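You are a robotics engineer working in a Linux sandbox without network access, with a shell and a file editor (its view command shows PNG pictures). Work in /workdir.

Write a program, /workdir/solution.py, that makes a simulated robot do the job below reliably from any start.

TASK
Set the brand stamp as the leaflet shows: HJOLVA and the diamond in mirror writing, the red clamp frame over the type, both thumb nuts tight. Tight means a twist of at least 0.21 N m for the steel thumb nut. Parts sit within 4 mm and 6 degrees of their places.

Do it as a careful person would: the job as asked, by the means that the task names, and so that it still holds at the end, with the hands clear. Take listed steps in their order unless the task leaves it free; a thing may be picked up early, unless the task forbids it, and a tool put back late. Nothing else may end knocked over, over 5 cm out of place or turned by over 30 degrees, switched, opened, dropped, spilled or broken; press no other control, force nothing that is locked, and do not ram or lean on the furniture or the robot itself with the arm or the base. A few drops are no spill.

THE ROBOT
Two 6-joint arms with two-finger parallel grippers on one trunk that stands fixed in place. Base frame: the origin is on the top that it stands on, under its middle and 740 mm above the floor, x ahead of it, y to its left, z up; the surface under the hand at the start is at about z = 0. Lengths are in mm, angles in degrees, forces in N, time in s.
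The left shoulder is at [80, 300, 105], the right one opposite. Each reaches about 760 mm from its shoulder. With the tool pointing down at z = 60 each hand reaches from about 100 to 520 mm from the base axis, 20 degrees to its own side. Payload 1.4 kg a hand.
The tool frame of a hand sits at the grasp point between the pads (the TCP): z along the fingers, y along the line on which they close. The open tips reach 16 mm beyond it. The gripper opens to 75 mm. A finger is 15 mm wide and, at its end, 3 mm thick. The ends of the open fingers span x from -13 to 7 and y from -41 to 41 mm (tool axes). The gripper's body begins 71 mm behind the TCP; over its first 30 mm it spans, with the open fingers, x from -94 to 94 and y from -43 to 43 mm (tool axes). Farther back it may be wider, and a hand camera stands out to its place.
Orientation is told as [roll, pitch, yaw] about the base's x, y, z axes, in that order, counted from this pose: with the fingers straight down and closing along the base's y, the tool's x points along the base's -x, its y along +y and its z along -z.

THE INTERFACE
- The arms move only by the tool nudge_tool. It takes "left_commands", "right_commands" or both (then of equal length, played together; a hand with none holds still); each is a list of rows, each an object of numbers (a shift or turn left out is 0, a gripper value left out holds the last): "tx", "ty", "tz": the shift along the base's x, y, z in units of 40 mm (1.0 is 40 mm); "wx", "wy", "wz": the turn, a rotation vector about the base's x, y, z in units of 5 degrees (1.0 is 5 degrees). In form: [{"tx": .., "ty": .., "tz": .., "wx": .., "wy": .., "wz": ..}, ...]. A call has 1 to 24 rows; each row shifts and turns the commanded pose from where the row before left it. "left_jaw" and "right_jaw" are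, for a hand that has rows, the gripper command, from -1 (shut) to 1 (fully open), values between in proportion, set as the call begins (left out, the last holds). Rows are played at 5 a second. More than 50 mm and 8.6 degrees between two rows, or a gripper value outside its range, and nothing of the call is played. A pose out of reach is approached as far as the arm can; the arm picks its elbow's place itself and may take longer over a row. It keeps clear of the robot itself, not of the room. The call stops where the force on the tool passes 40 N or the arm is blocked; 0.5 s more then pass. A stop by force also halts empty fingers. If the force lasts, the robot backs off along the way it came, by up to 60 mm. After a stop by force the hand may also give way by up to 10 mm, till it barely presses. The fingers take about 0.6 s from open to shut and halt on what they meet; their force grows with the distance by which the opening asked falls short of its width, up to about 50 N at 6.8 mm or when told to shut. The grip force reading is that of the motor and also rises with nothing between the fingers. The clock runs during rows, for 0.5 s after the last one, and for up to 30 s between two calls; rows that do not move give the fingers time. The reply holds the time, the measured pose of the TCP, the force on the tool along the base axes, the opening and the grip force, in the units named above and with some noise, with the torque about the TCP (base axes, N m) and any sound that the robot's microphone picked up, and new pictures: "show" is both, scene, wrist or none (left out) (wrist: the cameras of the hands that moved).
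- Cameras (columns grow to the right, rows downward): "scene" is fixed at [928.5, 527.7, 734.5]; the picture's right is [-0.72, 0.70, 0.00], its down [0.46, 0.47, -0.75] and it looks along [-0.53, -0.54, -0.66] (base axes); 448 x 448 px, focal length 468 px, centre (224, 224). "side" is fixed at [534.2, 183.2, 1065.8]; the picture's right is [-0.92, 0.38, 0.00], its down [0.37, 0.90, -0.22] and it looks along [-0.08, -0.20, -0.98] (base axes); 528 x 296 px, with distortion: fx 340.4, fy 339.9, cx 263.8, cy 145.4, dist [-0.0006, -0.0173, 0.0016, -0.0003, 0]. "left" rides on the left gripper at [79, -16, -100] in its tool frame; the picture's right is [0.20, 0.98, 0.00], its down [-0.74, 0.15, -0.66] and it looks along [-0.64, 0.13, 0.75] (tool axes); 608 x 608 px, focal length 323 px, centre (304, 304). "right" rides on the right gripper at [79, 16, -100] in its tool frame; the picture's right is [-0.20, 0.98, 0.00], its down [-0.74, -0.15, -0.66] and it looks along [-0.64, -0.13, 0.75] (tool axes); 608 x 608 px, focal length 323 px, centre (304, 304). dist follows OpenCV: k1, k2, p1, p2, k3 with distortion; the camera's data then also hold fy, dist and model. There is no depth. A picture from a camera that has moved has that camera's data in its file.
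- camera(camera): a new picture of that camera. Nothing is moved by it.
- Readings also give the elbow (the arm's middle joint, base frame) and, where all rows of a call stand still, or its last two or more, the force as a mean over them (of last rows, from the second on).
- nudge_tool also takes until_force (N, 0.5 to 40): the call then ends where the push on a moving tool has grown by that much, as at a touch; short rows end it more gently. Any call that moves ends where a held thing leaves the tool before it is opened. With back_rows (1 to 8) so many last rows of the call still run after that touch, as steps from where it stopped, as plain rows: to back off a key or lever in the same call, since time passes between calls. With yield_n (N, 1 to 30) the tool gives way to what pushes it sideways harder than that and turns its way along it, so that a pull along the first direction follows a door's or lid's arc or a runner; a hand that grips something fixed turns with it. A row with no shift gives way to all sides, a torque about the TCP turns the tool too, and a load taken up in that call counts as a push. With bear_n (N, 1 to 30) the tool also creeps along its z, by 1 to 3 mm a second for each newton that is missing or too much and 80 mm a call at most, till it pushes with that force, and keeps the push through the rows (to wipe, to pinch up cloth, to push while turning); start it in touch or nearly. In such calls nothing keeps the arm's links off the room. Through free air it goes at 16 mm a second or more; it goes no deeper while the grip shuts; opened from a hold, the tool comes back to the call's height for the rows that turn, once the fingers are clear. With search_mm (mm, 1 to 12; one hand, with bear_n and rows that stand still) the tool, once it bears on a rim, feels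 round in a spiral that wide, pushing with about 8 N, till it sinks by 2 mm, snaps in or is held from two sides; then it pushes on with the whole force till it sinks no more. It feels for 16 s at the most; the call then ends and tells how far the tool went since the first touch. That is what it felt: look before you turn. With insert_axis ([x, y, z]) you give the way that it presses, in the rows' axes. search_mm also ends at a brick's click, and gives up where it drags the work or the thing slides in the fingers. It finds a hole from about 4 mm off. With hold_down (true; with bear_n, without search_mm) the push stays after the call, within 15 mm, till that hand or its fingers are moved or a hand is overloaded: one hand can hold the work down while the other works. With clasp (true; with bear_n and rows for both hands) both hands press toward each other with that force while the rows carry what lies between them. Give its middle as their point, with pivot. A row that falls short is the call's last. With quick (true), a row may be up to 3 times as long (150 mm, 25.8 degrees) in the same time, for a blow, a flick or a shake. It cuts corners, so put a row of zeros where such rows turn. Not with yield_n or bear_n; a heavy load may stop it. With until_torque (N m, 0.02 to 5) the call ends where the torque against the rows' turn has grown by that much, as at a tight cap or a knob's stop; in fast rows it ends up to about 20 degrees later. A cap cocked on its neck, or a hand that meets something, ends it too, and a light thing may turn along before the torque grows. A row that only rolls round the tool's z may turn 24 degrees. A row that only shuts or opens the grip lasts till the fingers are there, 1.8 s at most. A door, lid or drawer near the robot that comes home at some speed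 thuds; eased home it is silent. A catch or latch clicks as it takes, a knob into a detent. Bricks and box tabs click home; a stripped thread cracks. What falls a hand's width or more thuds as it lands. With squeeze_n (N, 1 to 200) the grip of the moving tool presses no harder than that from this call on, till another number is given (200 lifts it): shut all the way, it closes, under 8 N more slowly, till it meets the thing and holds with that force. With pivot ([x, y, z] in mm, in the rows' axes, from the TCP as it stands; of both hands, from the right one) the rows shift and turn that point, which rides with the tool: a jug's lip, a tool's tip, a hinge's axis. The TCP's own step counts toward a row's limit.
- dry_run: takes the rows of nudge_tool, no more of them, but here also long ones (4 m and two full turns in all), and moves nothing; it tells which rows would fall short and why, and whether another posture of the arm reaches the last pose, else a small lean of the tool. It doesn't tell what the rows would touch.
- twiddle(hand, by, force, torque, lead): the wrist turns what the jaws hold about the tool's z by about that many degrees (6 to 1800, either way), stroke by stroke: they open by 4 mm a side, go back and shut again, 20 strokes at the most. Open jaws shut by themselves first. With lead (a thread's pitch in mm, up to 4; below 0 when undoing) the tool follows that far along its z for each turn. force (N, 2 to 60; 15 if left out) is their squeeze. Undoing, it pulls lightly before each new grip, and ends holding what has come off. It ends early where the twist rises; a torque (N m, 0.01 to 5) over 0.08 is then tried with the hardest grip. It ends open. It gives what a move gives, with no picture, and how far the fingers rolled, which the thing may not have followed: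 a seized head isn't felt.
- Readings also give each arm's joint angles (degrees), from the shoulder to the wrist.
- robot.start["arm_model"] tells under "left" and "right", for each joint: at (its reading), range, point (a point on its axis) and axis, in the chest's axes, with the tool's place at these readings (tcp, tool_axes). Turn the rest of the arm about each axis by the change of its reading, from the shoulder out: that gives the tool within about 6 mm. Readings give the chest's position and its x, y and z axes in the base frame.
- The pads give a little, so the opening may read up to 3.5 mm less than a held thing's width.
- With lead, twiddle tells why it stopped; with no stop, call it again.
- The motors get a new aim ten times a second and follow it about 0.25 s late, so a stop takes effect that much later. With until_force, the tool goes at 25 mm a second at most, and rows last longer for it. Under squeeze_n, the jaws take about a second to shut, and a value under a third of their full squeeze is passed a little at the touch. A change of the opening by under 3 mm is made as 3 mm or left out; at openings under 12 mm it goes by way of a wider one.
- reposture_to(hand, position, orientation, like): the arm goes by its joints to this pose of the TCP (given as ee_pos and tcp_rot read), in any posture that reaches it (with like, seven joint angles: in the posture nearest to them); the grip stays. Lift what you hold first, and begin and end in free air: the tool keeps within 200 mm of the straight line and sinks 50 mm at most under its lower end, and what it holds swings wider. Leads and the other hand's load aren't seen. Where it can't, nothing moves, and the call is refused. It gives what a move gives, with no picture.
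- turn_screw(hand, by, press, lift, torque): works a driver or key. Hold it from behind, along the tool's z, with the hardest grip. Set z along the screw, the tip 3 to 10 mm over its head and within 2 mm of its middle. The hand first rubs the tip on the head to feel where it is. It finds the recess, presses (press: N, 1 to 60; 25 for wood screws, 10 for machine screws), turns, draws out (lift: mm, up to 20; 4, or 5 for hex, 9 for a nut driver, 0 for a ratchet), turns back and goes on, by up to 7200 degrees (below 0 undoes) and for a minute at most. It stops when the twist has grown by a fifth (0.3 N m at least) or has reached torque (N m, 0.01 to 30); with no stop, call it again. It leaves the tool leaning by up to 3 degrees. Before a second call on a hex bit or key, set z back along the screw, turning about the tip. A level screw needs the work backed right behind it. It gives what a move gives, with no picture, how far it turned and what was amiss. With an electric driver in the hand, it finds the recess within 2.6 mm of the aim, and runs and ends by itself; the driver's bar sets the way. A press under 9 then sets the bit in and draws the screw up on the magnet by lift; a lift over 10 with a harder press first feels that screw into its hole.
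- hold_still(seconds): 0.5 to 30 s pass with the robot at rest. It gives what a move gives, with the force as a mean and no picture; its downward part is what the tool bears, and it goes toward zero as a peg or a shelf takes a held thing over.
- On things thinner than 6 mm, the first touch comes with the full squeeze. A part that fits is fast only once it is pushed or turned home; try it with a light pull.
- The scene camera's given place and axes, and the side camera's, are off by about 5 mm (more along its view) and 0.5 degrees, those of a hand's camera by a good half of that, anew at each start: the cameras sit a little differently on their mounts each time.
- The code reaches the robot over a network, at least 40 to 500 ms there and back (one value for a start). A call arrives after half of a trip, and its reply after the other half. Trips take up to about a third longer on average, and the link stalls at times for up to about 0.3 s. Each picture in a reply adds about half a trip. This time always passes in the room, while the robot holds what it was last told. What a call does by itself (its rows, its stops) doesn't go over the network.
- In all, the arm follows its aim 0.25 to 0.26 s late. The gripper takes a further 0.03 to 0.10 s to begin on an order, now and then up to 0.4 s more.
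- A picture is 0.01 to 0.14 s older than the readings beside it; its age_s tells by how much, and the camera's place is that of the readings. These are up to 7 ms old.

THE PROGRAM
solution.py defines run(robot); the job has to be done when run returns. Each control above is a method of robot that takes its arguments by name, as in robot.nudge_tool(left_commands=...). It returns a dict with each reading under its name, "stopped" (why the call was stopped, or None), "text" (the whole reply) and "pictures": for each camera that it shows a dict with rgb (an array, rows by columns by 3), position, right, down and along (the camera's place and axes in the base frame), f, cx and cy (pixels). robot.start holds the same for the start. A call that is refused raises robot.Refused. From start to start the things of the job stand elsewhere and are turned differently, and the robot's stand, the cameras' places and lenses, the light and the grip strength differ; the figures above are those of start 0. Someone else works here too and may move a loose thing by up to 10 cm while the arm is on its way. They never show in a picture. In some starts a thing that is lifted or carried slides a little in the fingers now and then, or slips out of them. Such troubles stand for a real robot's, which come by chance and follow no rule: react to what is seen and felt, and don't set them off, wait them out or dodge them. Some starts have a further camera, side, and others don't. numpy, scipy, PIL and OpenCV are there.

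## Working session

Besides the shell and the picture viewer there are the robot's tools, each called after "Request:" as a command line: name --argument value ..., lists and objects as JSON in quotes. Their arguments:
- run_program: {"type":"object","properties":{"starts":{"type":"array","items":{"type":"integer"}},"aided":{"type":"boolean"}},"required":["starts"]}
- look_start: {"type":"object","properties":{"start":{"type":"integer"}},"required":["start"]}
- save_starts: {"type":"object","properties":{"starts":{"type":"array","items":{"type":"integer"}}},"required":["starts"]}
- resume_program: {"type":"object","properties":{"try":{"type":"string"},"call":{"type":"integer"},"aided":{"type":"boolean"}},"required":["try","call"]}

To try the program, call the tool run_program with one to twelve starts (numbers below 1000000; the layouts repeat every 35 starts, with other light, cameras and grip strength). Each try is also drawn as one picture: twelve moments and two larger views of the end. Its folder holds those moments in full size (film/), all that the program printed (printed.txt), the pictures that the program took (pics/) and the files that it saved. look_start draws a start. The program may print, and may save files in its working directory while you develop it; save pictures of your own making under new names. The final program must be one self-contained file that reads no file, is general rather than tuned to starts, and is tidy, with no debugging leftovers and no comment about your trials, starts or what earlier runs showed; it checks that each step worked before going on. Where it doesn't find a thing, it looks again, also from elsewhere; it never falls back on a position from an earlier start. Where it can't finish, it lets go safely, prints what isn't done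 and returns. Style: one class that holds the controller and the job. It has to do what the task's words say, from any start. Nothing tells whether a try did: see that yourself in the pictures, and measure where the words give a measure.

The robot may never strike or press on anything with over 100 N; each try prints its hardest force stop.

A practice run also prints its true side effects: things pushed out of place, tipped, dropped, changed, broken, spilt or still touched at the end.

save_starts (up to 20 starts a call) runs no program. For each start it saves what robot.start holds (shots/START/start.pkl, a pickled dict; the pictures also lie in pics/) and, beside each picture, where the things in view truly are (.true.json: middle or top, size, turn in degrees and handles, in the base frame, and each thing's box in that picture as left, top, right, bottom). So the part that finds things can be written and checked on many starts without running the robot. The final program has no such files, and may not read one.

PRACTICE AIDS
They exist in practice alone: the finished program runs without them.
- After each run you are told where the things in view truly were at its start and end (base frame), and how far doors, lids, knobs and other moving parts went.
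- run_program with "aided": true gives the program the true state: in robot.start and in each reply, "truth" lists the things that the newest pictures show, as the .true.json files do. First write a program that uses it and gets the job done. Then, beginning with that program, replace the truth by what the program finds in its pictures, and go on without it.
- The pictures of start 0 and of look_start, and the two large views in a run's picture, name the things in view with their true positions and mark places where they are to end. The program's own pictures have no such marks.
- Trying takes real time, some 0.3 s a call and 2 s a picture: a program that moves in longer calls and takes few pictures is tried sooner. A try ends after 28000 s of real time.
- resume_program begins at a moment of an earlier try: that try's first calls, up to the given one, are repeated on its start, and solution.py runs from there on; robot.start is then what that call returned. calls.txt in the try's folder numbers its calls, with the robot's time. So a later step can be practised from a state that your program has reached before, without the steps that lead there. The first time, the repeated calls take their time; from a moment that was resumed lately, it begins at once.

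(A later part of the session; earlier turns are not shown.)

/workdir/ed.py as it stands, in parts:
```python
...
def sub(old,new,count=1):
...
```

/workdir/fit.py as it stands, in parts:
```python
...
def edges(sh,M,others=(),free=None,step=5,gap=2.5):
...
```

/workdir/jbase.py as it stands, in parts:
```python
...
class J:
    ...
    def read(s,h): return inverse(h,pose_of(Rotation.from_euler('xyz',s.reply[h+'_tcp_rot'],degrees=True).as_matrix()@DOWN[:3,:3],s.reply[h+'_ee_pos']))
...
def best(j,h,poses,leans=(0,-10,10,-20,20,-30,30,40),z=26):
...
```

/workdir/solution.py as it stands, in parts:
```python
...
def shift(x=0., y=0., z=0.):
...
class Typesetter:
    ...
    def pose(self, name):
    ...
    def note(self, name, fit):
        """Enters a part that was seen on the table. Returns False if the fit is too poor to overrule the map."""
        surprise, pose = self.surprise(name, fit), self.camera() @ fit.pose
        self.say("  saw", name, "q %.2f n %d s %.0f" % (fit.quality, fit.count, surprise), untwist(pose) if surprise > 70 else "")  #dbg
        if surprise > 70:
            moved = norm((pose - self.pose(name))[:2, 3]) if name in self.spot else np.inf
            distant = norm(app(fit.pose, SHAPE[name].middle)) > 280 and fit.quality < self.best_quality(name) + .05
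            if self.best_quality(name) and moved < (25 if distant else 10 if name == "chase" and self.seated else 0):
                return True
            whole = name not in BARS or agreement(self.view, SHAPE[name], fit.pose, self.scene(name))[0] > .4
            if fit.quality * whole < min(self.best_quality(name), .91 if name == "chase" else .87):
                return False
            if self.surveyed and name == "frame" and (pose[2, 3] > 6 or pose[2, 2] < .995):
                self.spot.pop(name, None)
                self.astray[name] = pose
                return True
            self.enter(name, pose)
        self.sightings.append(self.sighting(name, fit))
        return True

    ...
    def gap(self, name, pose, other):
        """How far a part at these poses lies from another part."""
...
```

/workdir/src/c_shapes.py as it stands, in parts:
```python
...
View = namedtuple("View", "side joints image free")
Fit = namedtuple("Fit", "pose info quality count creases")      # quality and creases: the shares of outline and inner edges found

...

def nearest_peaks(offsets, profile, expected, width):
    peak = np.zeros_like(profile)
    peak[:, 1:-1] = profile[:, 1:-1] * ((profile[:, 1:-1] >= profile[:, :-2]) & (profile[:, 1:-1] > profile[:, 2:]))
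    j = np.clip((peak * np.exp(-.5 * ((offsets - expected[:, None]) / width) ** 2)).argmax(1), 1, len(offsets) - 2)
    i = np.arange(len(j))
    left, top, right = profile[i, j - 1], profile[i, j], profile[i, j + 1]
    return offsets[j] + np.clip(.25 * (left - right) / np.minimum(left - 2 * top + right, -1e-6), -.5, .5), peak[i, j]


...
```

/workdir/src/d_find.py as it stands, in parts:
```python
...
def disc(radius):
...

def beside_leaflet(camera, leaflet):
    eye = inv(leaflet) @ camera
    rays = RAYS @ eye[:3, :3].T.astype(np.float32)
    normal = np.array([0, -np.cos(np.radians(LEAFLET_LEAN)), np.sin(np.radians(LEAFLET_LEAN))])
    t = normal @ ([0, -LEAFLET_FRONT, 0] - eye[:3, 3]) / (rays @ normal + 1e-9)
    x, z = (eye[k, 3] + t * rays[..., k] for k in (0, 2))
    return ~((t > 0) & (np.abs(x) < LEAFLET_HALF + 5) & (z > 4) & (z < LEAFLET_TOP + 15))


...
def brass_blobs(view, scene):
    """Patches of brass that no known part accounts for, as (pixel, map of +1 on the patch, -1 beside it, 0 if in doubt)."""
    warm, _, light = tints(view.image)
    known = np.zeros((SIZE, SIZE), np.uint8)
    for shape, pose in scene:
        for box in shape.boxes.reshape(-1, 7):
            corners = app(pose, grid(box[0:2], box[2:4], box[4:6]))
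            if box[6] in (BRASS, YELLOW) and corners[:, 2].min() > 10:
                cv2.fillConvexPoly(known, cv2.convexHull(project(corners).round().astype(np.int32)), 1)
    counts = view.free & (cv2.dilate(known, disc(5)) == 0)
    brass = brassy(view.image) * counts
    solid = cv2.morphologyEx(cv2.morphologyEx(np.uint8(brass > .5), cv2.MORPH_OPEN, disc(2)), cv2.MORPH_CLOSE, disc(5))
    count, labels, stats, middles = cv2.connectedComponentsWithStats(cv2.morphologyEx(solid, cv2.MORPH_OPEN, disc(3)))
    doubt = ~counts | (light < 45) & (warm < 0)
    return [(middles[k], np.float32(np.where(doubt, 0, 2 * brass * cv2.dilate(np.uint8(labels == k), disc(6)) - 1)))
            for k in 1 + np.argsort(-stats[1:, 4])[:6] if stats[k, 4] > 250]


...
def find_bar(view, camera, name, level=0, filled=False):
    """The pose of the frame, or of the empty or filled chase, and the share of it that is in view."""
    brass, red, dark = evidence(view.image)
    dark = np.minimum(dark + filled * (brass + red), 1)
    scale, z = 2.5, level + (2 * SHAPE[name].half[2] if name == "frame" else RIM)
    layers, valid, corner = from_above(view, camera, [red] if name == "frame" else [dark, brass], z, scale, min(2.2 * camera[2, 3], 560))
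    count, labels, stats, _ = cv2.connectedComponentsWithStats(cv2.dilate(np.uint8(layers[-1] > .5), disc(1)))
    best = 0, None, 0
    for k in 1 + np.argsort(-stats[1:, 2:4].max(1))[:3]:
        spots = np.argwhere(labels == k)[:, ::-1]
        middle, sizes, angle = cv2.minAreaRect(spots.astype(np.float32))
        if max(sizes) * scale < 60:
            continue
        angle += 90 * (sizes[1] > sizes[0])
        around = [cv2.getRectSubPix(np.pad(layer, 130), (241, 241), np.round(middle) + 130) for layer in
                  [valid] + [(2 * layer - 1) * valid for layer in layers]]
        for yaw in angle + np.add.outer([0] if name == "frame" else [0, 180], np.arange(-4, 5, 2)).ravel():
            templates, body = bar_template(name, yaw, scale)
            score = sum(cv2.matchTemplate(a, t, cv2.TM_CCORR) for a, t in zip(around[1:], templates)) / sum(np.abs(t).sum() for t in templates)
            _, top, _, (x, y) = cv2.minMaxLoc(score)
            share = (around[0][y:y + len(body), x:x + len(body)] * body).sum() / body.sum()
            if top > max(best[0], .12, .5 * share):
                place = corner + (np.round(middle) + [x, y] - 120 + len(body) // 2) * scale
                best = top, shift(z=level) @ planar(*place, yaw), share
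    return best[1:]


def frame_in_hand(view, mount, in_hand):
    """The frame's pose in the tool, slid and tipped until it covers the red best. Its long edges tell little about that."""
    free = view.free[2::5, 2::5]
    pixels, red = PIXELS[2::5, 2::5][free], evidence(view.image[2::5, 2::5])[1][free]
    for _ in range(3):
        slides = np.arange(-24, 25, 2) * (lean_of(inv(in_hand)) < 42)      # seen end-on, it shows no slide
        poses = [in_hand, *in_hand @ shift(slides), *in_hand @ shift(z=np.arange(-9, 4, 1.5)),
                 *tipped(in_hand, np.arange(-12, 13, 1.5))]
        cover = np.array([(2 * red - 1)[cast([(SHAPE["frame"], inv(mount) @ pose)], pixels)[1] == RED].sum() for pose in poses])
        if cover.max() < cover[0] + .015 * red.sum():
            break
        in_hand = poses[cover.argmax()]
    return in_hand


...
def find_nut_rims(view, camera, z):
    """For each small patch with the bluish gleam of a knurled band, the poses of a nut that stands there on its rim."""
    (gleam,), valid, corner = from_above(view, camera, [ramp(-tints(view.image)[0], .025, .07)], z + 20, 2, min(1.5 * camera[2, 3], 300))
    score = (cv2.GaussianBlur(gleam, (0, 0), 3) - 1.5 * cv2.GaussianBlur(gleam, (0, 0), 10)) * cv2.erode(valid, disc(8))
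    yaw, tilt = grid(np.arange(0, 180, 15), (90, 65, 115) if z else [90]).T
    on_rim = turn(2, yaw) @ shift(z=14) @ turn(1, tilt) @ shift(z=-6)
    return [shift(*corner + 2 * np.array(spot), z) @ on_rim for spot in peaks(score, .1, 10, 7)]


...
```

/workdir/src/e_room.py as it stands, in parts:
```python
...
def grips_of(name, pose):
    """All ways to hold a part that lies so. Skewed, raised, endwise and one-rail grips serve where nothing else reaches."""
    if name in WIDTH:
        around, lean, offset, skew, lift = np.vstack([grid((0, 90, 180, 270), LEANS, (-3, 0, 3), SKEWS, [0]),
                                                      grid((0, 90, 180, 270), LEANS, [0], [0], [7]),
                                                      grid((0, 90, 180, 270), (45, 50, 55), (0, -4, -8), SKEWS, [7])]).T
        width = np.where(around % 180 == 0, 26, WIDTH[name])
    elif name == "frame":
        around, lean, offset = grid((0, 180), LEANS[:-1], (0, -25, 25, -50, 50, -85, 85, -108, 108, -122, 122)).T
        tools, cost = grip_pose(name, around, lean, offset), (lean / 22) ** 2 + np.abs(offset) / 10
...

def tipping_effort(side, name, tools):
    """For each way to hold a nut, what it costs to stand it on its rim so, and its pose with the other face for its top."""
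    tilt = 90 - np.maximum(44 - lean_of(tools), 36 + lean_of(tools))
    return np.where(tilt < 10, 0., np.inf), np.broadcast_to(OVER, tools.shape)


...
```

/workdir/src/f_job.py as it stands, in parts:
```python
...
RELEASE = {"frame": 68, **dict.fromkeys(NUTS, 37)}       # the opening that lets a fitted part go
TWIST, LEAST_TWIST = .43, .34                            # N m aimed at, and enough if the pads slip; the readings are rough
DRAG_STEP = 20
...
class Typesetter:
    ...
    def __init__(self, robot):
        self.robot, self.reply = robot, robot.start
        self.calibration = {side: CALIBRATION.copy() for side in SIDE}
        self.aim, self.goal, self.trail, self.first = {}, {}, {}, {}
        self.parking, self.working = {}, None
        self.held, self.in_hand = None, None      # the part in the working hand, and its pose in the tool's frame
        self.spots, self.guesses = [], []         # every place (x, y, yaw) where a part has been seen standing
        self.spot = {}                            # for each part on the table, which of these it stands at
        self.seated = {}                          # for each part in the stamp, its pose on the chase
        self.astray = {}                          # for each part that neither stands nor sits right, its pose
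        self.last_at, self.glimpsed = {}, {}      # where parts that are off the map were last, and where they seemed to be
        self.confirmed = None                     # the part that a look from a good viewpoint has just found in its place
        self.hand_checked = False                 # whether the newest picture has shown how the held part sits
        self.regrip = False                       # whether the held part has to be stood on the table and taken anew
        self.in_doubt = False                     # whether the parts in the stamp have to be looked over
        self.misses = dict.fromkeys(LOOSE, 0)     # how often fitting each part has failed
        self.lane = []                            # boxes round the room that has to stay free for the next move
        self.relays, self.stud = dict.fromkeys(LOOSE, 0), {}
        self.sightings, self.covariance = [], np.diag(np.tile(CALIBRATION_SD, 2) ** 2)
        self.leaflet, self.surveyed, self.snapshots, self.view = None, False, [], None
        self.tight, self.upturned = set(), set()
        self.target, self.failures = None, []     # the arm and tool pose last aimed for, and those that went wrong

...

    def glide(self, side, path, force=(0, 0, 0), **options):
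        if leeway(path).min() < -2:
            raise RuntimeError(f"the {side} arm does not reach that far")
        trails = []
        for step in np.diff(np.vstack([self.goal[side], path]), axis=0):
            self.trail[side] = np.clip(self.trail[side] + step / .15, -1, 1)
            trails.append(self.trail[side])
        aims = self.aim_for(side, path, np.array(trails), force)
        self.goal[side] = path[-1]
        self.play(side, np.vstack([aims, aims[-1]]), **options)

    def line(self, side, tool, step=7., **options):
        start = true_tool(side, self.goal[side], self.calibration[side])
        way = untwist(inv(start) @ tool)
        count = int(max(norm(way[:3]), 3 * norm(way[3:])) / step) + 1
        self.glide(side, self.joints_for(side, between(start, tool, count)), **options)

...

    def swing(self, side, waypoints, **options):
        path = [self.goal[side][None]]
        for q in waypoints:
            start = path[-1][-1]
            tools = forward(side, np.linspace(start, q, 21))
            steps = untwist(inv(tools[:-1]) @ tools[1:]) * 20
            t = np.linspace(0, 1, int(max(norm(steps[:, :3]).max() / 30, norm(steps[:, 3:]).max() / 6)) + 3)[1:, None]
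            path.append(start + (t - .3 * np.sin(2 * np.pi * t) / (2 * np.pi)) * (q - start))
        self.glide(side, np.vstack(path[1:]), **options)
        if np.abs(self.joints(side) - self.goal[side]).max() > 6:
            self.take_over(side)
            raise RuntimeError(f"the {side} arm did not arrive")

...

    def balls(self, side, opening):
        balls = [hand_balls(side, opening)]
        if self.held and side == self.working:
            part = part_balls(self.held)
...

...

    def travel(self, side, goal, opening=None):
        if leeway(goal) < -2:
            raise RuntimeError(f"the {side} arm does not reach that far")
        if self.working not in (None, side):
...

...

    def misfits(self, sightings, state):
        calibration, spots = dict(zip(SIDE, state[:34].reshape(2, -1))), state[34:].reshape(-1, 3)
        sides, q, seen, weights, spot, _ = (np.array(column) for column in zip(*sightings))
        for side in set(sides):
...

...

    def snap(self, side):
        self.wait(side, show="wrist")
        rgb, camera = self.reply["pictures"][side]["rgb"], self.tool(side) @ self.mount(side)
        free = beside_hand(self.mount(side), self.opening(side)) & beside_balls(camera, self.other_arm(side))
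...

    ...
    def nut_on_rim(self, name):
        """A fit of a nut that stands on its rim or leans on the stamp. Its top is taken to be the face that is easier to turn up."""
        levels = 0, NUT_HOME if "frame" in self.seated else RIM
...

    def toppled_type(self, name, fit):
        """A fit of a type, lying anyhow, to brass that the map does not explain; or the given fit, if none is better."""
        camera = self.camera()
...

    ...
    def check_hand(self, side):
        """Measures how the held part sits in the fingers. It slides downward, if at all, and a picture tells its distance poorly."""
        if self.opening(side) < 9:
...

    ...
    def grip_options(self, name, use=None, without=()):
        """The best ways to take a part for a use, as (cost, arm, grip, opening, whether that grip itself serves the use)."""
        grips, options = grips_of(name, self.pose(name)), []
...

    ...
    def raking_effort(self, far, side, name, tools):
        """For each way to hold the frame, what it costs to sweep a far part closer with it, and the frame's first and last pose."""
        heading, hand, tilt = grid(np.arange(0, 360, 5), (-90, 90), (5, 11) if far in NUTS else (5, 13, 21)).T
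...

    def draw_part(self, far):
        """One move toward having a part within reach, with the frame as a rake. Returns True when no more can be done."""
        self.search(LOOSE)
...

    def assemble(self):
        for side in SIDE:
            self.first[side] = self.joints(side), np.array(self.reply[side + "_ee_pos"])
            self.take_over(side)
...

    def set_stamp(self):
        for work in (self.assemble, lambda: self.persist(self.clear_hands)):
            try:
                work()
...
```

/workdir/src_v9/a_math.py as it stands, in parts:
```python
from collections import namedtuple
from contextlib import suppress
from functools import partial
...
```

```bash
cd /workdir && cp -r src src_v10 && cat > p29.py <<'EOF'
from ed import *
sub('''            if self.surveyed and name == "frame" and (pose[2, 3] > 6 or pose[2, 2] < .995):
                self.spot.pop(name, None)
                self.astray[name] = pose
                return True
''','''            if self.surveyed and name == "frame":
                if pose[2, 3] > 6 or pose[2, 2] < .995:
                    self.spot.pop(name, None)
                    self.astray[name] = pose
                    return True
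                if self.gap(name, shift(z=4.5 - pose[2, 3]) @ pose, "chase") < -8:
                    return False
''')
EOF
python3 p29.py; cat ed.py; cat build.py; cat ck.py; python3 ck.py 038_start76 691 && wc -l solution.py; awk 'length>120' src/[a-f]*.py | grep -v '#dbg' | wc -l;  awk 'length>130' src/[a-f]*.py | grep -v '#dbg' | wc -l; python3 -c "import black" ; python3 -c "import pyflakes"; python3 -c "import pycodestyle"
```

```text
import glob
def sub(old,new,count=1):
    hits=[f for f in sorted(glob.glob('/workdir/src/*.py')) if old in open(f).read()]
    assert len(hits)==1,(len(hits),old[:80])
    s=open(hits[0]).read();assert count==0 or s.count(old)==count,(s.count(old),old[:80])
    open(hits[0],'w').write(s.replace(old,new))
def span(a,b,new):
    """replace from the text a up to (not including) the text b"""
    hits=[f for f in sorted(glob.glob('/workdir/src/*.py')) if a in open(f).read()]
    assert len(hits)==1,(len(hits),a[:80])
    s=open(hits[0]).read();assert s.count(a)==1,a;i=s.index(a);j=s.index(b,i+1) if b else len(s)
    open(hits[0],'w').write(s[:i]+new+s[j:])
import glob,sys,re
src=''.join(open(f).read() for f in sorted(glob.glob('/workdir/src/[a-f]_*.py')))
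if 'final' in sys.argv: src=''.join(l for l in src.splitlines(True) if not l.rstrip().endswith('#dbg'))
else: src+='\n'+open('/workdir/src/g_dbg.py').read()
for f in sys.argv[1:]:
    if f.endswith('.py'): src+='\n'+open(f).read()
open('/workdir/solution.py','w').write(src);compile(src,'s','exec');print(len(src.splitlines()),'lines')
import sys,base64,os
run,n=sys.argv[1],int(sys.argv[2])
open('/workdir/xck.py','w').write('CK=%r\n'%base64.b64encode(open(f'/workdir/runs/{run}/c{n:04d}.pkl','rb').read()))
os.system('cd /workdir; python3 build.py xck.py xr.py '+' '.join(sys.argv[3:]))
2493 lines
2493 solution.py
91
28Traceback (most recent call last):
  File "<string>", line 1, in <module>
    import black
ModuleNotFoundError: No module named 'black'
Traceback (most recent call last):
  File "<string>", line 1, in <module>
    import pyflakes
ModuleNotFoundError: No module named 'pyflakes'
Traceback (most recent call last):
  File "<string>", line 1, in <module>
    import pycodestyle
ModuleNotFoundError: No module named 'pycodestyle'
```

Request:
resume_program --try "038_start76" --call 691 --aided true

```text
start 76: the program ran to its end; ended at 2115 s after 416 calls; force stops 0; side effects: none; picture: runs/042_start76/film.png
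truly, at the start (base frame, mm): stamp chase middle [380.0, 50.0, 20.0], turned -90.0 degrees; diamond type middle [266.0, -260.0, 18.0], turned -70.0 degrees; letter a type middle [434.0, -257.0, 18.0], turned 130.0 degrees; letter v type middle [295.0, 182.0, 18.0], turned 155.0 degrees; letter l type middle [332.0, -306.0, 18.0], turned -96.0 degrees; letter o type middle [292.0, 436.0, 18.0], turned 149.0 degrees; letter j type middle [429.0, -143.0, 18.0], turned 175.0 degrees; letter h type middle [494.0, 80.0, 18.0], turned -2.0 degrees; clamp frame middle [136.0, 90.0, 5.0], turned -92.0 degrees; steel thumb nut middle [482.0, 158.0, 6.0], turned -22.0 degrees; steel thumb nut middle [229.0, -32.0, 6.0], turned 117.0 degrees; leaflet middle [638.0, 63.0, 133.0], turned -93.0 degrees; trial roll middle [690.0, -500.0, 49.0], turned -130.0 degrees
truly, at the end (base frame, mm): stamp chase middle [380.0, 50.0, 20.0], turned -90.0 degrees; diamond type middle [380.0, 126.0, 28.0], turned -90.0 degrees; letter a type middle [380.0, 103.0, 28.0], turned -90.0 degrees; letter v type middle [380.0, 75.0, 28.0], turned -90.0 degrees; letter l type middle [380.0, 51.0, 28.0], turned -90.0 degrees; letter o type middle [380.0, 26.0, 28.0], turned -90.0 degrees; letter h type middle [380.0, -21.0, 28.0], turned -90.0 degrees; clamp frame middle [379.0, 51.0, 23.0], turned -90.0 degrees; steel thumb nut middle [380.0, 170.0, 33.0], turned -39.0 degrees; steel thumb nut middle [380.0, -70.0, 33.0], turned 121.0 degrees
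Trying again: the right arm was stopped: stopped in row 7 (right hand): the held thing left the tool; the commanded pose is now the measured one.
The stamp is set.
```

View /workdir/runs/042_start76/film.png

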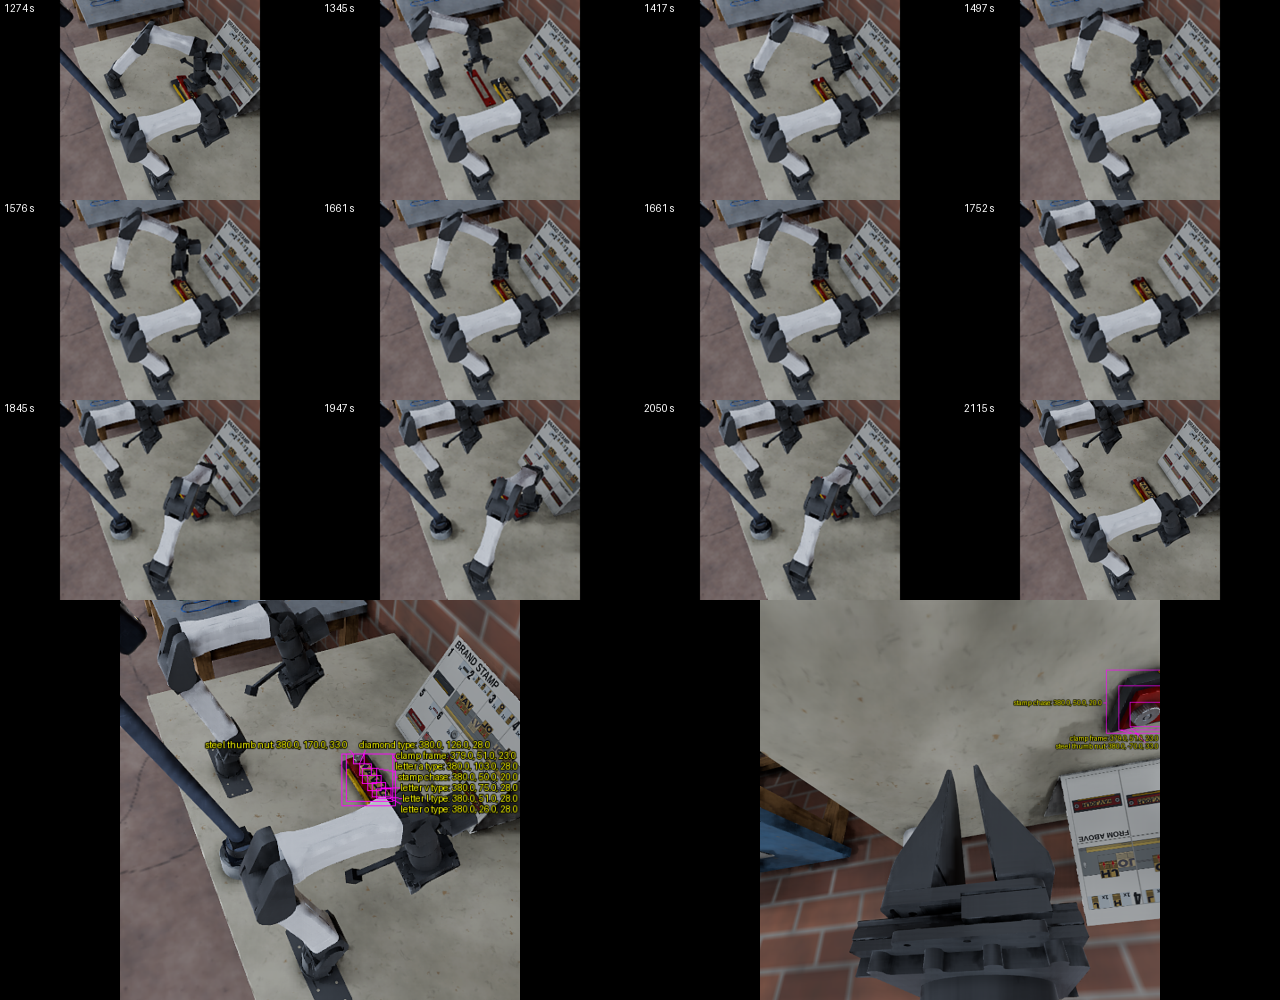

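```bash
cd /workdir && grep -v "  no \|  blob\|  saw\|look\|  stroke\|  chase\|  down\|  hover\|  twist\|  land\|  touch" runs/042_start76/log.txt | head -70 | cut -c1-200
```

```text
1278 CHECKPOINT 2 frame
1283   astray frame [386.6  34.9  40.3  13.8  11.6  87.1] tilt 16 q 0.97 n 171
1283 PLAN frame 5.2 left [ 5.5  0.  18.9  0.  30.   0. ] 0.0 75.0 False
1294   astray frame [384.8  36.1  43.2  12.    8.4  87.9] tilt 13 q 0.98 n 148
1299   astray frame [385.9  35.3  44.    8.8   5.3  87.8] tilt 9 q 0.85 n 144
1302   pre [-1.   0.6  1.3 -0.2  0.2 -0.3]
1304   shut 53.8
1308 RELAY frame [280. 180.   0.   0.   0.  90.] -30
1312   in hand [-1.6  0.  -2.   3.7 -0.  -0. ] q 1.00 n 45 ray 0.0
1331 CHECKPOINT 29 frame
1338   seat diamond [-0.4 -0.2 -1.4  0.2 -0.2  0.1] ray 1.4
1338   seat A [ 0.7  0.9 -2.3  0.1  0.8  0.3] ray 2.6
1338   seat V [ 0.2  0.5 -1.5 -0.1  0.2 -0. ] ray 1.6
1338   seat L [ 0.1 -0.2 -0.2 -0.   0.5  0.1] ray 0.2
1338   seat O [ 0.8  0.9 -1.7  0.5  0.5 -0.2] ray 2.1
1338   seat J [ 0.4  0.3 -0.4 -0.7 -0.3 -0.5] ray 0.7
1338   seat H [-0.   0.2 -0.2 -0.3 -0.2  0.2] ray 0.2
1338 PLAN frame 8.7 left [  6.8  -0.   18.4  58.6  -0.  170.2] 0.0 75.0 True
1355   pre [ 0.4 -0.5  1.3  0.2  0.1 -0. ]
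1356   shut 53.2
1360 FIT frame
1364   in hand [-0.2  0.4 -0.5 -0.9  0.1  0.1] q 0.85 n 128 ray 0.0
1383   wall [  -2.     0.8   38.8   -0.2   15.3 -179.2]
1398   seat diamond [-0.4  1.  -0.   1.1  1.5 -0.9] ray 0.1
1398   seat A [ 1.2 -0.1 -1.1 -0.2 -0.4 -0.1] ray 1.6
1398   seat V [ 0.7 -0.  -0.7 -0.1 -0.5 -0.2] ray 1.0
1398   seat L [ 1.3 -0.1 -0.7  0.  -0.7  0.2] ray 1.4
1398   seat O [-0.1 -0.1 -0.3  0.   0.4 -1. ] ray 0.1
1398   seat J [-2.8 -0.8  0.7 -0.9  0.2 -0.3] ray -2.9
1398   seat H [-2.6 -0.5  0.3 -0.2  0.9  0.4] ray -2.5
1398   seat frame [12.3  1.2  2.4  8.1 -0.3  0. ] ray -11.4
1406   seat frame [ 0.3  0.6 -0.2 -0.4 -0.  -0. ] ray -0.2
1406 CHECKPOINT 68 nut 1
1406 PLAN nut 1 2.9 left [ -3.5   1.3  18.9  -3.5 -19.8 -19.8] 0.0 52.0 True
1421   pre [-0.9  0.2  0.1 -0.2 -0.4  0.1]
1423   shut 26.6
1426 FIT nut 1
1430   in hand [ 1.  -0.6 -0.9 -0.2 -0.8 -0. ] q 0.98 n 45 ray 4.4
1462   borne [-120.6   -0.    34.    -0.3    0.1   80.2]
1468   seat nut 1 [ 1.4  3.4 -3.9  1.1 -0.7 -0.1] ray 5.3
1468 STROKE nut 1 16.4 ['left', 10, np.int64(512), np.int64(336)]
1717   STOP the left arm was stopped: stopped in row 10 (left hand): the torque grew by the amount asked; the commanded pose is now the measured one
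1748   seat nut 1 [-0.3  0.4 -0.9  0.2 -0.7  0.1] ray 1.0
1748 CHECKPOINT 235 nut 2
1748 PLAN nut 2 3.6 right [ -1.9  -3.3  18.9  10.5 -18.1  59.4] 0.0 52.0 True
1768   pre [-0.8 -0.6  0.   0.2  0.   0.2]
1770   shut 26.6
1772 TROUBLE the right arm was stopped: stopped in row 7 (right hand): the held thing left the tool; the commanded pose is now the measured one
1772 CHECKPOINT 249 nut 2
1782 PLAN nut 2 3.2 right [ -3.5  -1.3  18.9   3.5 -19.8  19.8] 0.0 52.0 True
1793   pre [ 0.9 -0.  -0.6 -0.1 -0.2  0. ]
1795   shut 26.6
1798 FIT nut 2
1802   in hand [ 0.3 -0.2 -0.3 -0.1 -0.1 -0. ] q 0.98 n 44 ray 1.0
1826   borne [120.5  -0.3  34.1  -0.3   0.3  99.7]
1832   seat nut 2 [-1.2  2.9 -3.3  0.8  0.8  0.1] ray 4.5
1832 STROKE nut 2 18.1 ['right', 10, np.int64(576), np.int64(400)]
2079   STOP the right arm was stopped: stopped in row 10 (right hand): the torque grew by the amount asked; the commanded pose is now the measured one
2106   seat nut 2 [-0.5 -0.6 -2.5  0.2 -0.2  0. ] ray 2.4
2106 CHECKPOINT 412 None
2115 MAP {'chase': [379.7, 49.9, -90.0]}
2115 CAL left [0.21, 0.1, -0.17, 1.24, -1.13, -2.23, 5.93, 3.71, -0.8, 0.03, -0.44, 0.98, 1.67, -0.96, 0.2, -0.14, -0.16]
2115 CAL right [-0.39, 0.35, 0.31, -2.15, 1.23, 1.91, -5.8, -2.79, 3.57, -0.04, -0.65, -2.74, 1.12, -1.36, -0.08, 0.04, 0.11]
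2115 SD [0.13, 0.06, 0.06, 0.05, 0.02, 0.2, 0.98, 1.03, 0.28, 0.04, 0.04, 0.43, 0.17, 0.13, 0.02, 0.13, 0.15, 0.13, 0.09, 0.09, 0.08, 0.03, 0.2, 0.99, 1.05, 0.43, 0.06, 0.05, 0.44, 0.23, 0.16, 0.03, 0
```

```bash
cd /workdir && python3 build.py final && cp solution.py before_tidy.py && awk 'length>120 && !/#dbg$/ {print FILENAME":"FNR": "length}' src/[a-f]*.py | sed 's/src\///' | tr '\n' ' '; echo; cat > unused.py <<'EOF'
import ast,collections,sys
t=ast.parse(open('solution.py').read())
loads=collections.Counter(n.id for n in ast.walk(t) if isinstance(n,ast.Name) and isinstance(n.ctx,ast.Load))
attrs=collections.Counter(n.attr for n in ast.walk(t) if isinstance(n,ast.Attribute) and isinstance(n.ctx,ast.Load))
for n in t.body:
    names=[]
    if isinstance(n,(ast.FunctionDef,ast.ClassDef)): names=[n.name]
    elif isinstance(n,ast.Assign): names=[x.id for a in n.targets for x in ast.walk(a) if isinstance(x,ast.Name) and isinstance(x.ctx,ast.Store)]
    elif isinstance(n,(ast.Import,ast.ImportFrom)): names=[a.asname or a.name for a in n.names]
    for x in names:
        if not loads[x]: print('unused global',x)
for c in [n for n in t.body if isinstance(n,ast.ClassDef)]:
    for f in c.body:
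        if isinstance(f,ast.FunctionDef) and not attrs[f.name]: print('unused method',f.name)
for n in ast.walk(t):
    if isinstance(n,ast.Attribute) and isinstance(n.ctx,ast.Store) and not attrs[n.attr]: print('unused attr',n.attr)
    if isinstance(n,ast.FunctionDef):
        st={x.id for x in ast.walk(n) if isinstance(x,ast.Name) and isinstance(x.ctx,ast.Store)}|{a.arg for a in n.args.args}
        ld={x.id for x in ast.walk(n) if isinstance(x,ast.Name) and isinstance(x.ctx,ast.Load)}
        for x in st-ld-{'_','self'}: print('unused local',n.name,x)
print('no docstring:',[n.name for n in ast.walk(t) if isinstance(n,ast.FunctionDef) and not ast.get_docstring(n) and n.end_lineno-n.lineno>5])
EOF
python3 unused.py; grep -n "dbg\|self.say\|pickle\|truth" solution.py
```

```text
2397 lines
c_shapes.py:38: 125 c_shapes.py:52: 127 c_shapes.py:55: 138 c_shapes.py:56: 124 c_shapes.py:59: 126 c_shapes.py:60: 125 c_shapes.py:66: 137 c_shapes.py:126: 130 c_shapes.py:200: 122 c_shapes.py:218: 121 d_find.py:49: 130 d_find.py:66: 132 d_find.py:97: 133 d_find.py:114: 121 d_find.py:118: 126 d_find.py:129: 124 d_find.py:146: 130 d_find.py:156: 138 d_find.py:167: 126 d_find.py:191: 137 d_find.py:204: 143 d_find.py:214: 124 d_find.py:221: 128 d_find.py:231: 126 d_find.py:243: 134 d_find.py:245: 123 d_find.py:251: 137 d_find.py:298: 141 e_room.py:10: 127 e_room.py:41: 128 e_room.py:116: 127 e_room.py:147: 124 e_room.py:157: 136 e_room.py:173: 121 e_room.py:216: 124 e_room.py:222: 122 e_room.py:234: 129 e_room.py:253: 140 f_job.py:4: 124 f_job.py:22: 123 f_job.py:23: 122 f_job.py:174: 123 f_job.py:224: 129 f_job.py:265: 122 f_job.py:287: 121 f_job.py:296: 131 f_job.py:339: 121 f_job.py:346: 124 f_job.py:400: 121 f_job.py:401: 122 f_job.py:405: 124 f_job.py:416: 128 f_job.py:432: 138 f_job.py:433: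 139 f_job.py:437: 133 f_job.py:439: 125 f_job.py:446: 125 f_job.py:451: 121 f_job.py:466: 125 f_job.py:507: 133 f_job.py:518: 123 f_job.py:526: 140 f_job.py:611: 121 f_job.py:641: 137 f_job.py:648: 121 f_job.py:650: 128 f_job.py:658: 123 f_job.py:662: 125 f_job.py:676: 144 f_job.py:690: 134 f_job.py:694: 132 f_job.py:696: 124 f_job.py:698: 151 f_job.py:705: 129 f_job.py:718: 125 f_job.py:762: 130 f_job.py:790: 122 f_job.py:854: 138 f_job.py:921: 132 f_job.py:923: 126 f_job.py:947: 122 f_job.py:949: 133 f_job.py:1003: 122 f_job.py:1018: 128 f_job.py:1022: 124 f_job.py:1052: 124 f_job.py:1163: 129 f_job.py:1184: 134 f_job.py:1187: 122 f_job.py:1242: 145 f_job.py:1248: 124 
unused global run
unused method __init__
unused local brass_blobs count
unused local find_bar count
unused local tipping_effort side
unused local tipping_effort name
no docstring: ['nearest_peaks', 'beside_leaflet', '__init__', 'glide', 'swing', 'balls', 'travel', 'misfits', 'linearise', 'snap', 'assemble', 'set_stamp']
```

```bash
cd /workdir && cp -r src src_v11 && cat > p30.py <<'EOF'
from ed import *
# comments and docstrings
sub('''Fit = namedtuple("Fit", "pose info quality count creases")      # quality and creases: the shares of outline and inner edges found''',
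'''# A fit's quality and creases are the shares of its outline and of its inner edges that the picture shows.
Fit = namedtuple("Fit", "pose info quality count creases")''')
sub('''"""Patches of brass that no known part accounts for, as (pixel, map of +1 on the patch, -1 beside it, 0 if in doubt)."""''',
    '''"""Patches of brass that no known part accounts for, as (pixel, map of +1 on it, -1 beside it, 0 if in doubt)."""''')
sub('''"""The frame's pose in the tool, slid and tipped until it covers the red best. Its long edges tell little about that."""''',
    '''"""The frame's pose in the tool, slid and tipped until it covers the red best; its long edges tell little."""''')
sub('''"""For each small patch with the bluish gleam of a knurled band, the poses of a nut that stands there on its rim."""''',
    '''"""For each patch with the bluish gleam of a knurled band, the poses of a nut that stands there on its rim."""''')
sub('''"""All ways to hold a part that lies so. Skewed, raised, endwise and one-rail grips serve where nothing else reaches."""''',
    '''"""All ways to hold a part that lies so. Skewed, raised, endwise and one-rail grips are the last resort."""''')
sub('''"""For each way to hold a nut, what it costs to stand it on its rim so, and its pose with the other face for its top."""''',
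    '''"""For each way to hold a nut, what it costs to stand it on its rim so, and its pose with the other face up."""''')
sub('''TWIST, LEAST_TWIST = .43, .34                            # N m aimed at, and enough if the pads slip; the readings are rough''',
    '''TWIST, LEAST_TWIST = .43, .34                            # N m: aimed at, and enough if the pads slip
NEEDED_TWIST''')
sub('''
NEEDED_TWIST''','')
sub('''# where parts that are off the map were last, and where they seemed to be''','''# where parts that are off the map were last, and where they seem to be''')
sub('''# the part that a look from a good viewpoint has just found in its place''','''# the part that a good view has just shown in its place''')
sub('''"""A fit of a nut that stands on its rim or leans on the stamp. Its top is taken to be the face that is easier to turn up."""''',
    '''"""A fit of a nut on its rim or leaning on the stamp. The face that is easier to turn up counts as its top."""''')
sub('''"""A fit of a type, lying anyhow, to brass that the map does not explain; or the given fit, if none is better."""''',
    '''"""A fit of a type, lying anyhow, to brass that the map does not explain; the given fit if none is better."""''')
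sub('''"""Measures how the held part sits in the fingers. It slides downward, if at all, and a picture tells its distance poorly."""''',
    '''"""Measures how the held part sits. It slides downward, if at all, and a picture tells its distance poorly."""''')
sub('''"""The best ways to take a part for a use, as (cost, arm, grip, opening, whether that grip itself serves the use)."""''',
    '''"""The best ways to take a part for a use, as (cost, arm, grip, opening, whether that grip serves the use)."""''')
sub('''"""For each way to hold the frame, what it costs to sweep a far part closer with it, and the frame's first and last pose."""''',
    '''"""For each way to hold the frame: the cost of sweeping a far part closer, and the frame's two end poses."""''')
sub('''"""One move toward having a part within reach, with the frame as a rake. Returns True when no more can be done."""''',
    '''"""One move toward having a part within reach, with the frame as a rake. True when no more can be done."""''')
sub('''    count, labels, stats, middles = cv2.connectedComponentsWithStats(cv2.morphologyEx(solid, cv2.MORPH_OPEN, disc(3)))''',
    '''    _, labels, stats, middles = cv2.connectedComponentsWithStats(cv2.morphologyEx(solid, cv2.MORPH_OPEN, disc(3)))''')
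sub('''    count, labels, stats, _ = cv2''','''    _, labels, stats, _ = cv2''')
sub('def tipping_effort(side, name, tools):','def tipping_effort(_side, _name, tools):')
sub('''def nearest_peaks(offsets, profile, expected, width):
''','''def nearest_peaks(offsets, profile, expected, width):
    """The offset and the strength of the best peak of each profile near where it is expected."""
''')
sub('''def beside_leaflet(camera, leaflet):
''','''def beside_leaflet(camera, leaflet):
    """The pixels that do not show the leaflet, whose print looks like the parts."""
''')
sub('''    def glide(self, side, path, force=(0, 0, 0), **options):
''','''    def glide(self, side, path, force=(0, 0, 0), **options):
        """Leads the joints along a path."""
''')
sub('''    def line(self, side, tool, step=7., **options):
''','''    def line(self, side, tool, step=7., **options):
        """Moves the tool straight to a pose, by `step` mm a row."""
''')
sub('''    def swing(self, side, waypoints, **options):
''','''    def swing(self, side, waypoints, **options):
        """Moves briskly through joint waypoints, and makes sure that the arm arrives."""
''')
sub('''    def balls(self, side, opening):
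''','''    def balls(self, side, opening):
        """Balls that fill a hand and what it holds."""
''')
sub('''    def travel(self, side, goal, opening=None):
''','''    def travel(self, side, goal, opening=None):
        """Takes an arm to some joint angles by a clear way, after parking the other one."""
''')
sub('''    def misfits(self, sightings, state):
''','''    def misfits(self, sightings, state):
        """How far, in standard deviations, each sighting lies from what a calibration and a map predict."""
''')
sub('''    def snap(self, side):
''','''    def snap(self, side):
        """Takes a wrist picture and masks the hand, the other arm and the leaflet in it."""
''')
sub('''    def assemble(self):
''','''    def assemble(self):
        """The steps in the leaflet's order. Far nuts are drawn near while the frame is still free for that."""
''')
sub('''    def set_stamp(self):
''','''    def set_stamp(self):
        """Does the job, clears the hands in any case, and tells what is left undone."""
''')
sub('''from collections import namedtuple
from contextlib''','''"""Sets the brand stamp: the seven types into the chase, the clamp frame over them, both thumb nuts tight.

The wrist cameras find the parts by fitting their edges. All sightings go into one map, which also calibrates both
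arms. Each part is fitted by touch and then looked over; one that has slipped, toppled or been moved is sought and
taken again.
"""
from collections import namedtuple
from contextlib''')
EOF
python3 p30.py
cat > wrap.py <<'EOF'
import glob,io,tokenize,re
LIM=120
def breaks(src):
    """for each line: candidate (score, column, indent)"""
    out={};stack=[];prev=None
    toks=list(tokenize.generate_tokens(io.StringIO(src).readline))
    for k,t in enumerate(toks):
        if t.type in (tokenize.NL,tokenize.NEWLINE,tokenize.COMMENT,tokenize.INDENT,tokenize.DEDENT): continue
        if stack and prev and prev.end[0]==t.start[0] and t.string not in ')]}':
            kind=None
            if t.string=='for': kind=0
            elif t.string=='if': kind=.6
            elif prev.string==',' and stack[-1][2]!='idx': kind=.3
            elif t.string in('and','or'): kind=.5
            elif t.string in('+','-','&','|') and t.start[1]>prev.end[1] and toks[k+1].start[1]>t.end[1]: kind=.8
            elif t.string in('*','/','@') and t.start[1]>prev.end[1] and toks[k+1].start[1]>t.end[1]: kind=1.2
            if kind is not None and all(s[2]!='idx' for s in stack): out.setdefault(t.start[0],[]).append((len(stack)*1.5+kind,t.start[1],stack[-1][1]+1))
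        if t.string in '([{' and t.type==tokenize.OP:
            idx=t.string=='[' and prev and prev.end==t.start and (prev.type==tokenize.NAME and prev.string not in('c_','r_') or prev.string in ')]')
            stack.append((t.start[0],t.start[1],'idx' if idx else ''))
        elif t.string in ')]}' and t.type==tokenize.OP: stack.pop()
        prev=t
    return out
for f in sorted(glob.glob('src/[a-f]_*.py')):
    src=open(f).read();L=src.split('\n');B=breaks(src);new=[]
    for i,l in enumerate(L,1):
        if len(l)>LIM and not l.endswith('#dbg'):
            c=[(s+ind/60-col/400,col,ind) for s,col,ind in B.get(i,[]) if col<=LIM+1 and ind+len(l)-col<=LIM and ind<62 and len(l)-col>14 and s<3.9]
            if c:
                _,col,ind=min(c);new+=[l[:col].rstrip(),' '*ind+l[col:]];print('+',new[-2]);print('+',new[-1]);continue
            print('!',l)
        new.append(l)
    open(f+'.new','w').write('\n'.join(new))
EOF
python3 wrap.py
```

```text
+         lines += [[(*a, z), (*b, z)] for loop in glyph for a, b in zip(loop, loop[1:] + loop[:1])
+                   for z in (FACE, GLYPH_TOP)]
+     "J": [[(-2.1, 10.55), (-8.3, 10.55)] + arc(-.15, -4.35, 8.15, 6.45, 180, 360, 9)
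+           + arc(.1, -4.35, 2.15, 1.9, 360, 180, 5)],
! SHAPE = {name: shape_of([(.1 - w / 2, w / 2 - .1, -FOOT, FOOT, 0, 7.8, BRASS), (.1 - w / 2, w / 2 - .1, -12.87, 12.87, 7.8, FACE, BRASS)],
+                         glyph=[[(.99 * x, .99 * y) for x, y in loop] for loop in GLYPH[name]])
+          for name, w in WIDTH.items()}
+      (-142, -POCKET_END, -POCKET_SIDE, POCKET_SIDE, 0, RIM, DARK),
+      (POCKET_END, 142, -POCKET_SIDE, POCKET_SIDE, 0, RIM, DARK),
+      (-POCKET_END, POCKET_END, -POCKET_SIDE, POCKET_SIDE, 0, FLOOR, DARK),
+      (-110.3, 110.3, -38.5, -30.6, 4.8, 18.3, YELLOW)],
! SHAPE.update(dict.fromkeys(NUTS, shape_of(cylinders=[(0, 0, 14, 0, 12, STEEL), (0, 0, 4.4, 12, 12.02, INK), (0, 0, 4.4, -.02, 0, INK)])))
+     return offsets[6:-6], np.where(either_way, norm(slope @ TINT_BOOST),
+                                    np.where((a == b)[:, None], norm(slope), signed))
+         trust *= np.where((points[:, 2] < .1) & (np.minimum(a, b) == TABLE)
+                           & np.isin(a + b, (DARK, STEEL, RED)), .15, 1)
+     return cv2.GaussianBlur(rgb.astype(np.float32), (0, 0),
+                             .6) * (COLOUR[TABLE] / (np.median(samples, 0) + 1)).astype(np.float32)
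+     return ramp(warm, .14, .26) * (1 - red), red, np.maximum(ramp(-light, -95, -65),
+                                                              ramp(-warm, .06, .12)) * ramp(-warm, -.1, -.02)
+     inks = np.vstack([lookup(cv2.GaussianBlur(SHAPE[name].ink.astype(np.float32), (0, 0), 20), points * 20 + 320)
+                       for name in WIDTH])
!         patches, shown = (np.lib.stride_tricks.sliding_window_view(layer[y:y + size + 14, x:x + size + 14], (size, size))
!         match = patches @ GLYPH_TEMPLATES.T / np.sqrt(np.maximum(spread, 150 * count)) * (shown @ GLYPH_MASKS.T > .97 * count)
+ RESTING = (turn(2, np.arange(0, 360, 10))[:, None]
+            @ [np.eye(4), turn(1, 90), turn(0, BACK_TILT), turn(0, 180)]).reshape(-1, 4, 4)
+     patch = cv2.warpAffine(patch, np.c_[np.eye(2) * scale, pixel - 27.5 * scale], (56, 56),
+                            flags=cv2.INTER_LINEAR | cv2.WARP_INVERSE_MAP)
+     poses = shift(*(on_plane(camera, moved, heights[order])
+                     - on_plane(camera, pixel[None], heights[order])).T) @ poses[order]
+     layers, valid, corner = from_above(view, camera, [red] if name == "frame" else [dark, brass], z, scale,
+                                        min(2.2 * camera[2, 3], 560))
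+             score = sum(cv2.matchTemplate(a, t, cv2.TM_CCORR)
+                         for a, t in zip(around[1:], templates)) / sum(np.abs(t).sum() for t in templates)
+         cover = np.array([(2 * red - 1)[cast([(SHAPE["frame"], inv(mount) @ pose)], pixels)[1] == RED].sum()
+                           for pose in poses])
+     (coloured,
+      *layers), valid, corner = from_above(view, camera, [brass + red, *np.moveaxis(view.image @ TINT_BOOST, -1, 0)],
+         return ring(np.float32(edges.real), radius, width,
+                     np.cos(angle)) + ring(np.float32(edges.imag), radius, width, np.sin(angle))
+     score = np.minimum(circle(4.4, .8),
+                        1.5 * circle(13.7, 1)) * (ring(valid, 14, 2) > .99) * (ring(coloured, 10, 4) < .25)
+     (gleam,), valid, corner = from_above(view, camera, [ramp(-tints(view.image)[0], .025, .07)], z + 20, 2,
+                                          min(1.5 * camera[2, 3], 300))
+         light = np.where(free, cv2.GaussianBlur(light * free, (0, 0), sigma)
+                          / (cv2.GaussianBlur(np.float32(free), (0, 0), sigma) + 1e-6), 0)
+ PALM = np.array([(x, y, -78, 18) for x in (-80, -44, -8) for y in (-29, 0, 29)]
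+                 + [(-44, 0, z, 35) for z in (-108, -140, -172)]
+     return np.concatenate([placed(frames[k], balls) for k, balls in LINK_BALLS.items()]
+                           + [placed(frames[-1] @ TOOL, hand)], -2)
!     vias = start + mix * (goal - start) + random.normal(size=(600, 6)) * [22, 0, 0, 0, 6, 10] * random.integers(0, 2, (600, 1))
+         return Grip(np.vstack([tools, shift(y=RAIL) @ tools[i], shift(y=-RAIL) @ tools[i]]),
+                     np.r_[54 + 0 * cost, [13.4] * 2 * i.sum()],
+         cost += 3 * (around % 180 == 0) * ((np.abs(x) - radius < WIDTH[name] / 2)
+                                            & (np.abs(z - 4) - radius < 4)).any(-1)
!     """Ways to set a held part down, as (cost, its pose when let go, its pose at rest). It drops onto the nearest face."""
+                 ways.append((15 * quarters + (tilt / 9) ** 2,
+                              *lying(name, twist(np.outer([tilt, 0], [0, 0, 0, *axis])) @ rest)))
+     q = inverse(side, planar(60, 300 * SIDE[side], -SIDE[side] * swing) @ shift(radius, 0, height) @ turn(1, -pitch)
+                 @ turn(2, roll) @ DOWN)
!         self.last_at, self.glimpsed = {}, {}      # where parts that are off the map were last, and where they seem to be
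+         balls = arm_balls(other, self.parking.get(other, self.goal[other]), self.calibration[other],
+                           hand_balls(other, 14))
+                 gap = np.minimum(clearance(arm_balls(side, q, self.calibration[side], hand), room),
+                                  own_clearance(side, q, hand))
+         starts = [np.array([17 * (s.side == "right") for s in sightings]),
+                   np.array([34 + 3 * s.spot for s in sightings])]
+                 miss = np.array([true_tool(side, q, c)[:3, 3] - position
+                                  for c in state[own] + .01 * np.eye(18, 17, -1)])
+         return Sighting(self.view.side, self.view.joints, fit.pose, fit_weight(fit, SHAPE[name]),
+                         self.spot.get(name), fit.quality)
+         return true_tool(self.view.side, self.view.joints,
+                          self.calibration[self.view.side]) @ self.mount(self.view.side)
+         held = [(SHAPE[self.held],
+                  inv(self.mount(self.view.side)) @ self.in_hand)] if self.held not in (None, name) else []
+         seen += [name
+                  for name, fit in self.nuts_in_view([nut for nut in NUTS if nut in wanted]) if self.note(name, fit)]
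!         if expected in self.spot and expected not in seen and (fit := self.follow(expected)) and self.note(expected, fit):
+         lost = [name
+                 for name in wanted if self.surveyed and name not in self.spot and name not in seen and name != "chase"]
+             poses = [pose @ move for move in [*shift([0, 14, -14]), *turn(0, [22, -22])]
+                      for pose, share in found if share > .4]
+         poses = [pose for level in (RIM, NUT_HOME, STUD_TOP - 2, FLOOR + GLYPH_TOP)
+                  for pose in find_nuts(self.view, self.camera(), level)
+                  if -4 < min(self.gap(name, pose, other) for other in ["chase", *self.seated]) < 2.5
+                  and not self.is_other_nut(name, pose)]
+         for level, poses in [(level, poses) for level in levels
+                              for poses in find_nut_rims(self.view, self.camera(), level)]:
!                 right = self.astray[name][:3, 2] @ pose[:3, 2] > 0 if name in self.astray else top - bottom < 40 * pose[2, 2]
+         best = max((found for found in fits if found and found.count >= 28 and found.creases > .33),
+                    key=merit, default=None)
+         slid = self.measure(self.held, slides,
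+                             [4, 4, 4, 2, 2, 2] if self.held in NUTS else [6, 6, 6, 3, 5, 3], known=True)
+             error = doubt @ np.linalg.solve(doubt + 25 * np.outer(up, up) + 2.25 * np.eye(3),
+                                             app(seen, middle) - app(self.in_hand, middle))
+             gap = clearance(arm_balls(side, choices, CALIBRATION, hand_balls(side, 14)),
+                             Room([], self.leaflet, None, 0))
+         place = shift(z=RIM) if name == "frame" else shift(min(self.row_end(name), POCKET_END - WIDTH[name])
+                                                            + WIDTH[name] / 2, 0, FLOOR)
+         _, first, same = np.unique(on_chase.round(2).reshape(-1, 16) + 0, axis=0, return_index=True,
+                                    return_inverse=True)
+         cost = self.effort(side, poses, RELEASE.get(name, 35),
+                            self.room(side, [name])) + self.strain(side, shift(z=25) @ poses)
+             cost += overhang(name,
+                              turn(2, yaw_of(goals))[:, None] @ tools) * {"diamond": 0, "J": .6, "H": 2}.get(name, .3)
!                 taking = self.effort(side, tools, opening, self.room(side, [name, *without])) + grips.cost + extra + .5 * (side != self.working)
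+         free = clearance(placed(spots @ rest, part_balls(name)),
+                          rooms[side]._replace(floor=-99, boxes=rooms[side].boxes + self.lane))
+             serving = grips.cost + (righting_cost(grips.tool)
+                                     if rest[2, 2] < .9 else use(other, name, grips.tool)[0] if use else 0)
+             for k in {*order[:4],
+                       *order[np.sort(np.unique(lean_of(grips.tool[order]).round(), return_index=True)[1])[:3]]}:
+                 totals.append(cost + np.minimum(serving[k] + self.strain(other, spots @ rest @ grips.tool[k]),
+                                                 500 + norm(spots[:, :2, 3] - [250, 0])))
+                 total += self.effort(other, spots[i:i + 1] @ rest @ grips.tool[k], min(grips.width[k] + 24, 75),
+                                      rooms[other])[0]
+             if name not in (*self.spot,
+                             *self.astray) or not (seen or sure or height == 0 and self.share_in_view(name) < .8):
+         choices = [(cost + found[0], found[1] @ release, found[1] @ rest)
+                    for cost, release, rest in ways_down(name, self.in_hand)
!         """One move toward holding a part in a way that serves a use. Returns the goal for that use once it is held so."""
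!                 cost += np.maximum.accumulate(gap < np.minimum(14, gap[0] - .5)) * (2 if remoteness(self.pose(name)[:3, 3]) < 620 else 99)
+         part, lengths, room = self.pose(far), np.arange(0, 230,
+                                                         22)[:, None], self.room(side, [name, far])._replace(floor=-99)
+         if awkwardness(self.pose(far)[:3, 3]) < 40 or any(option[0] < 32 or far in self.astray
+                                                           for option in self.grip_options(far)):
+         gap = clearance(arm_balls(side, q, self.calibration[side], self.balls(side, self.opening(side))),
+                         self.room(side))
+         gap = 5 if last else min(5 + overhang(name, way_round @ inv(self.in_hand)),
+                                  (POCKET_END - packed - WIDTH[name] / 2) / 2)
+             return (chase @ shift(x, wall * (POCKET_SIDE - inside_wall), z) @ turn(0, -wall * tilt)
+                     @ shift(0, -wall * FOOT)
+         along, tool = np.array([chase[:3, 0],
+                                 .35 * chase[:3, 1]]), true_tool(side, self.goal[side], self.calibration[side])
+             points = np.vstack([app(self.pose(name), SHAPE[name].middle + SHAPE[name].half * CUBE)
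+                                 for name in list(doubts)[:3]])
!         if pose[2, 2] < .98 or norm(pose[:2, 3] - [stud, 0]) > 8 or any(self.stud[nut] == stud for nut in NUTS if nut in self.seated):
+         self.seated[name], self.stud = shift(stud, 0,
+                                              THREAD_START), {nut: stud if nut == name else -stud for nut in NUTS}
+                 tools = [self.pose("chase") @ shift(self.stud[name], 0, z + 2) @ grip_pose(name, angles, lean)
+                          for z in (NUT_HOME, THREAD_START)]
+                     options.append((sums[i] + (lean / 14) ** 2 + 300 / count, side, lean,
+                                     angles[i + count - 1], angles[i]))
```

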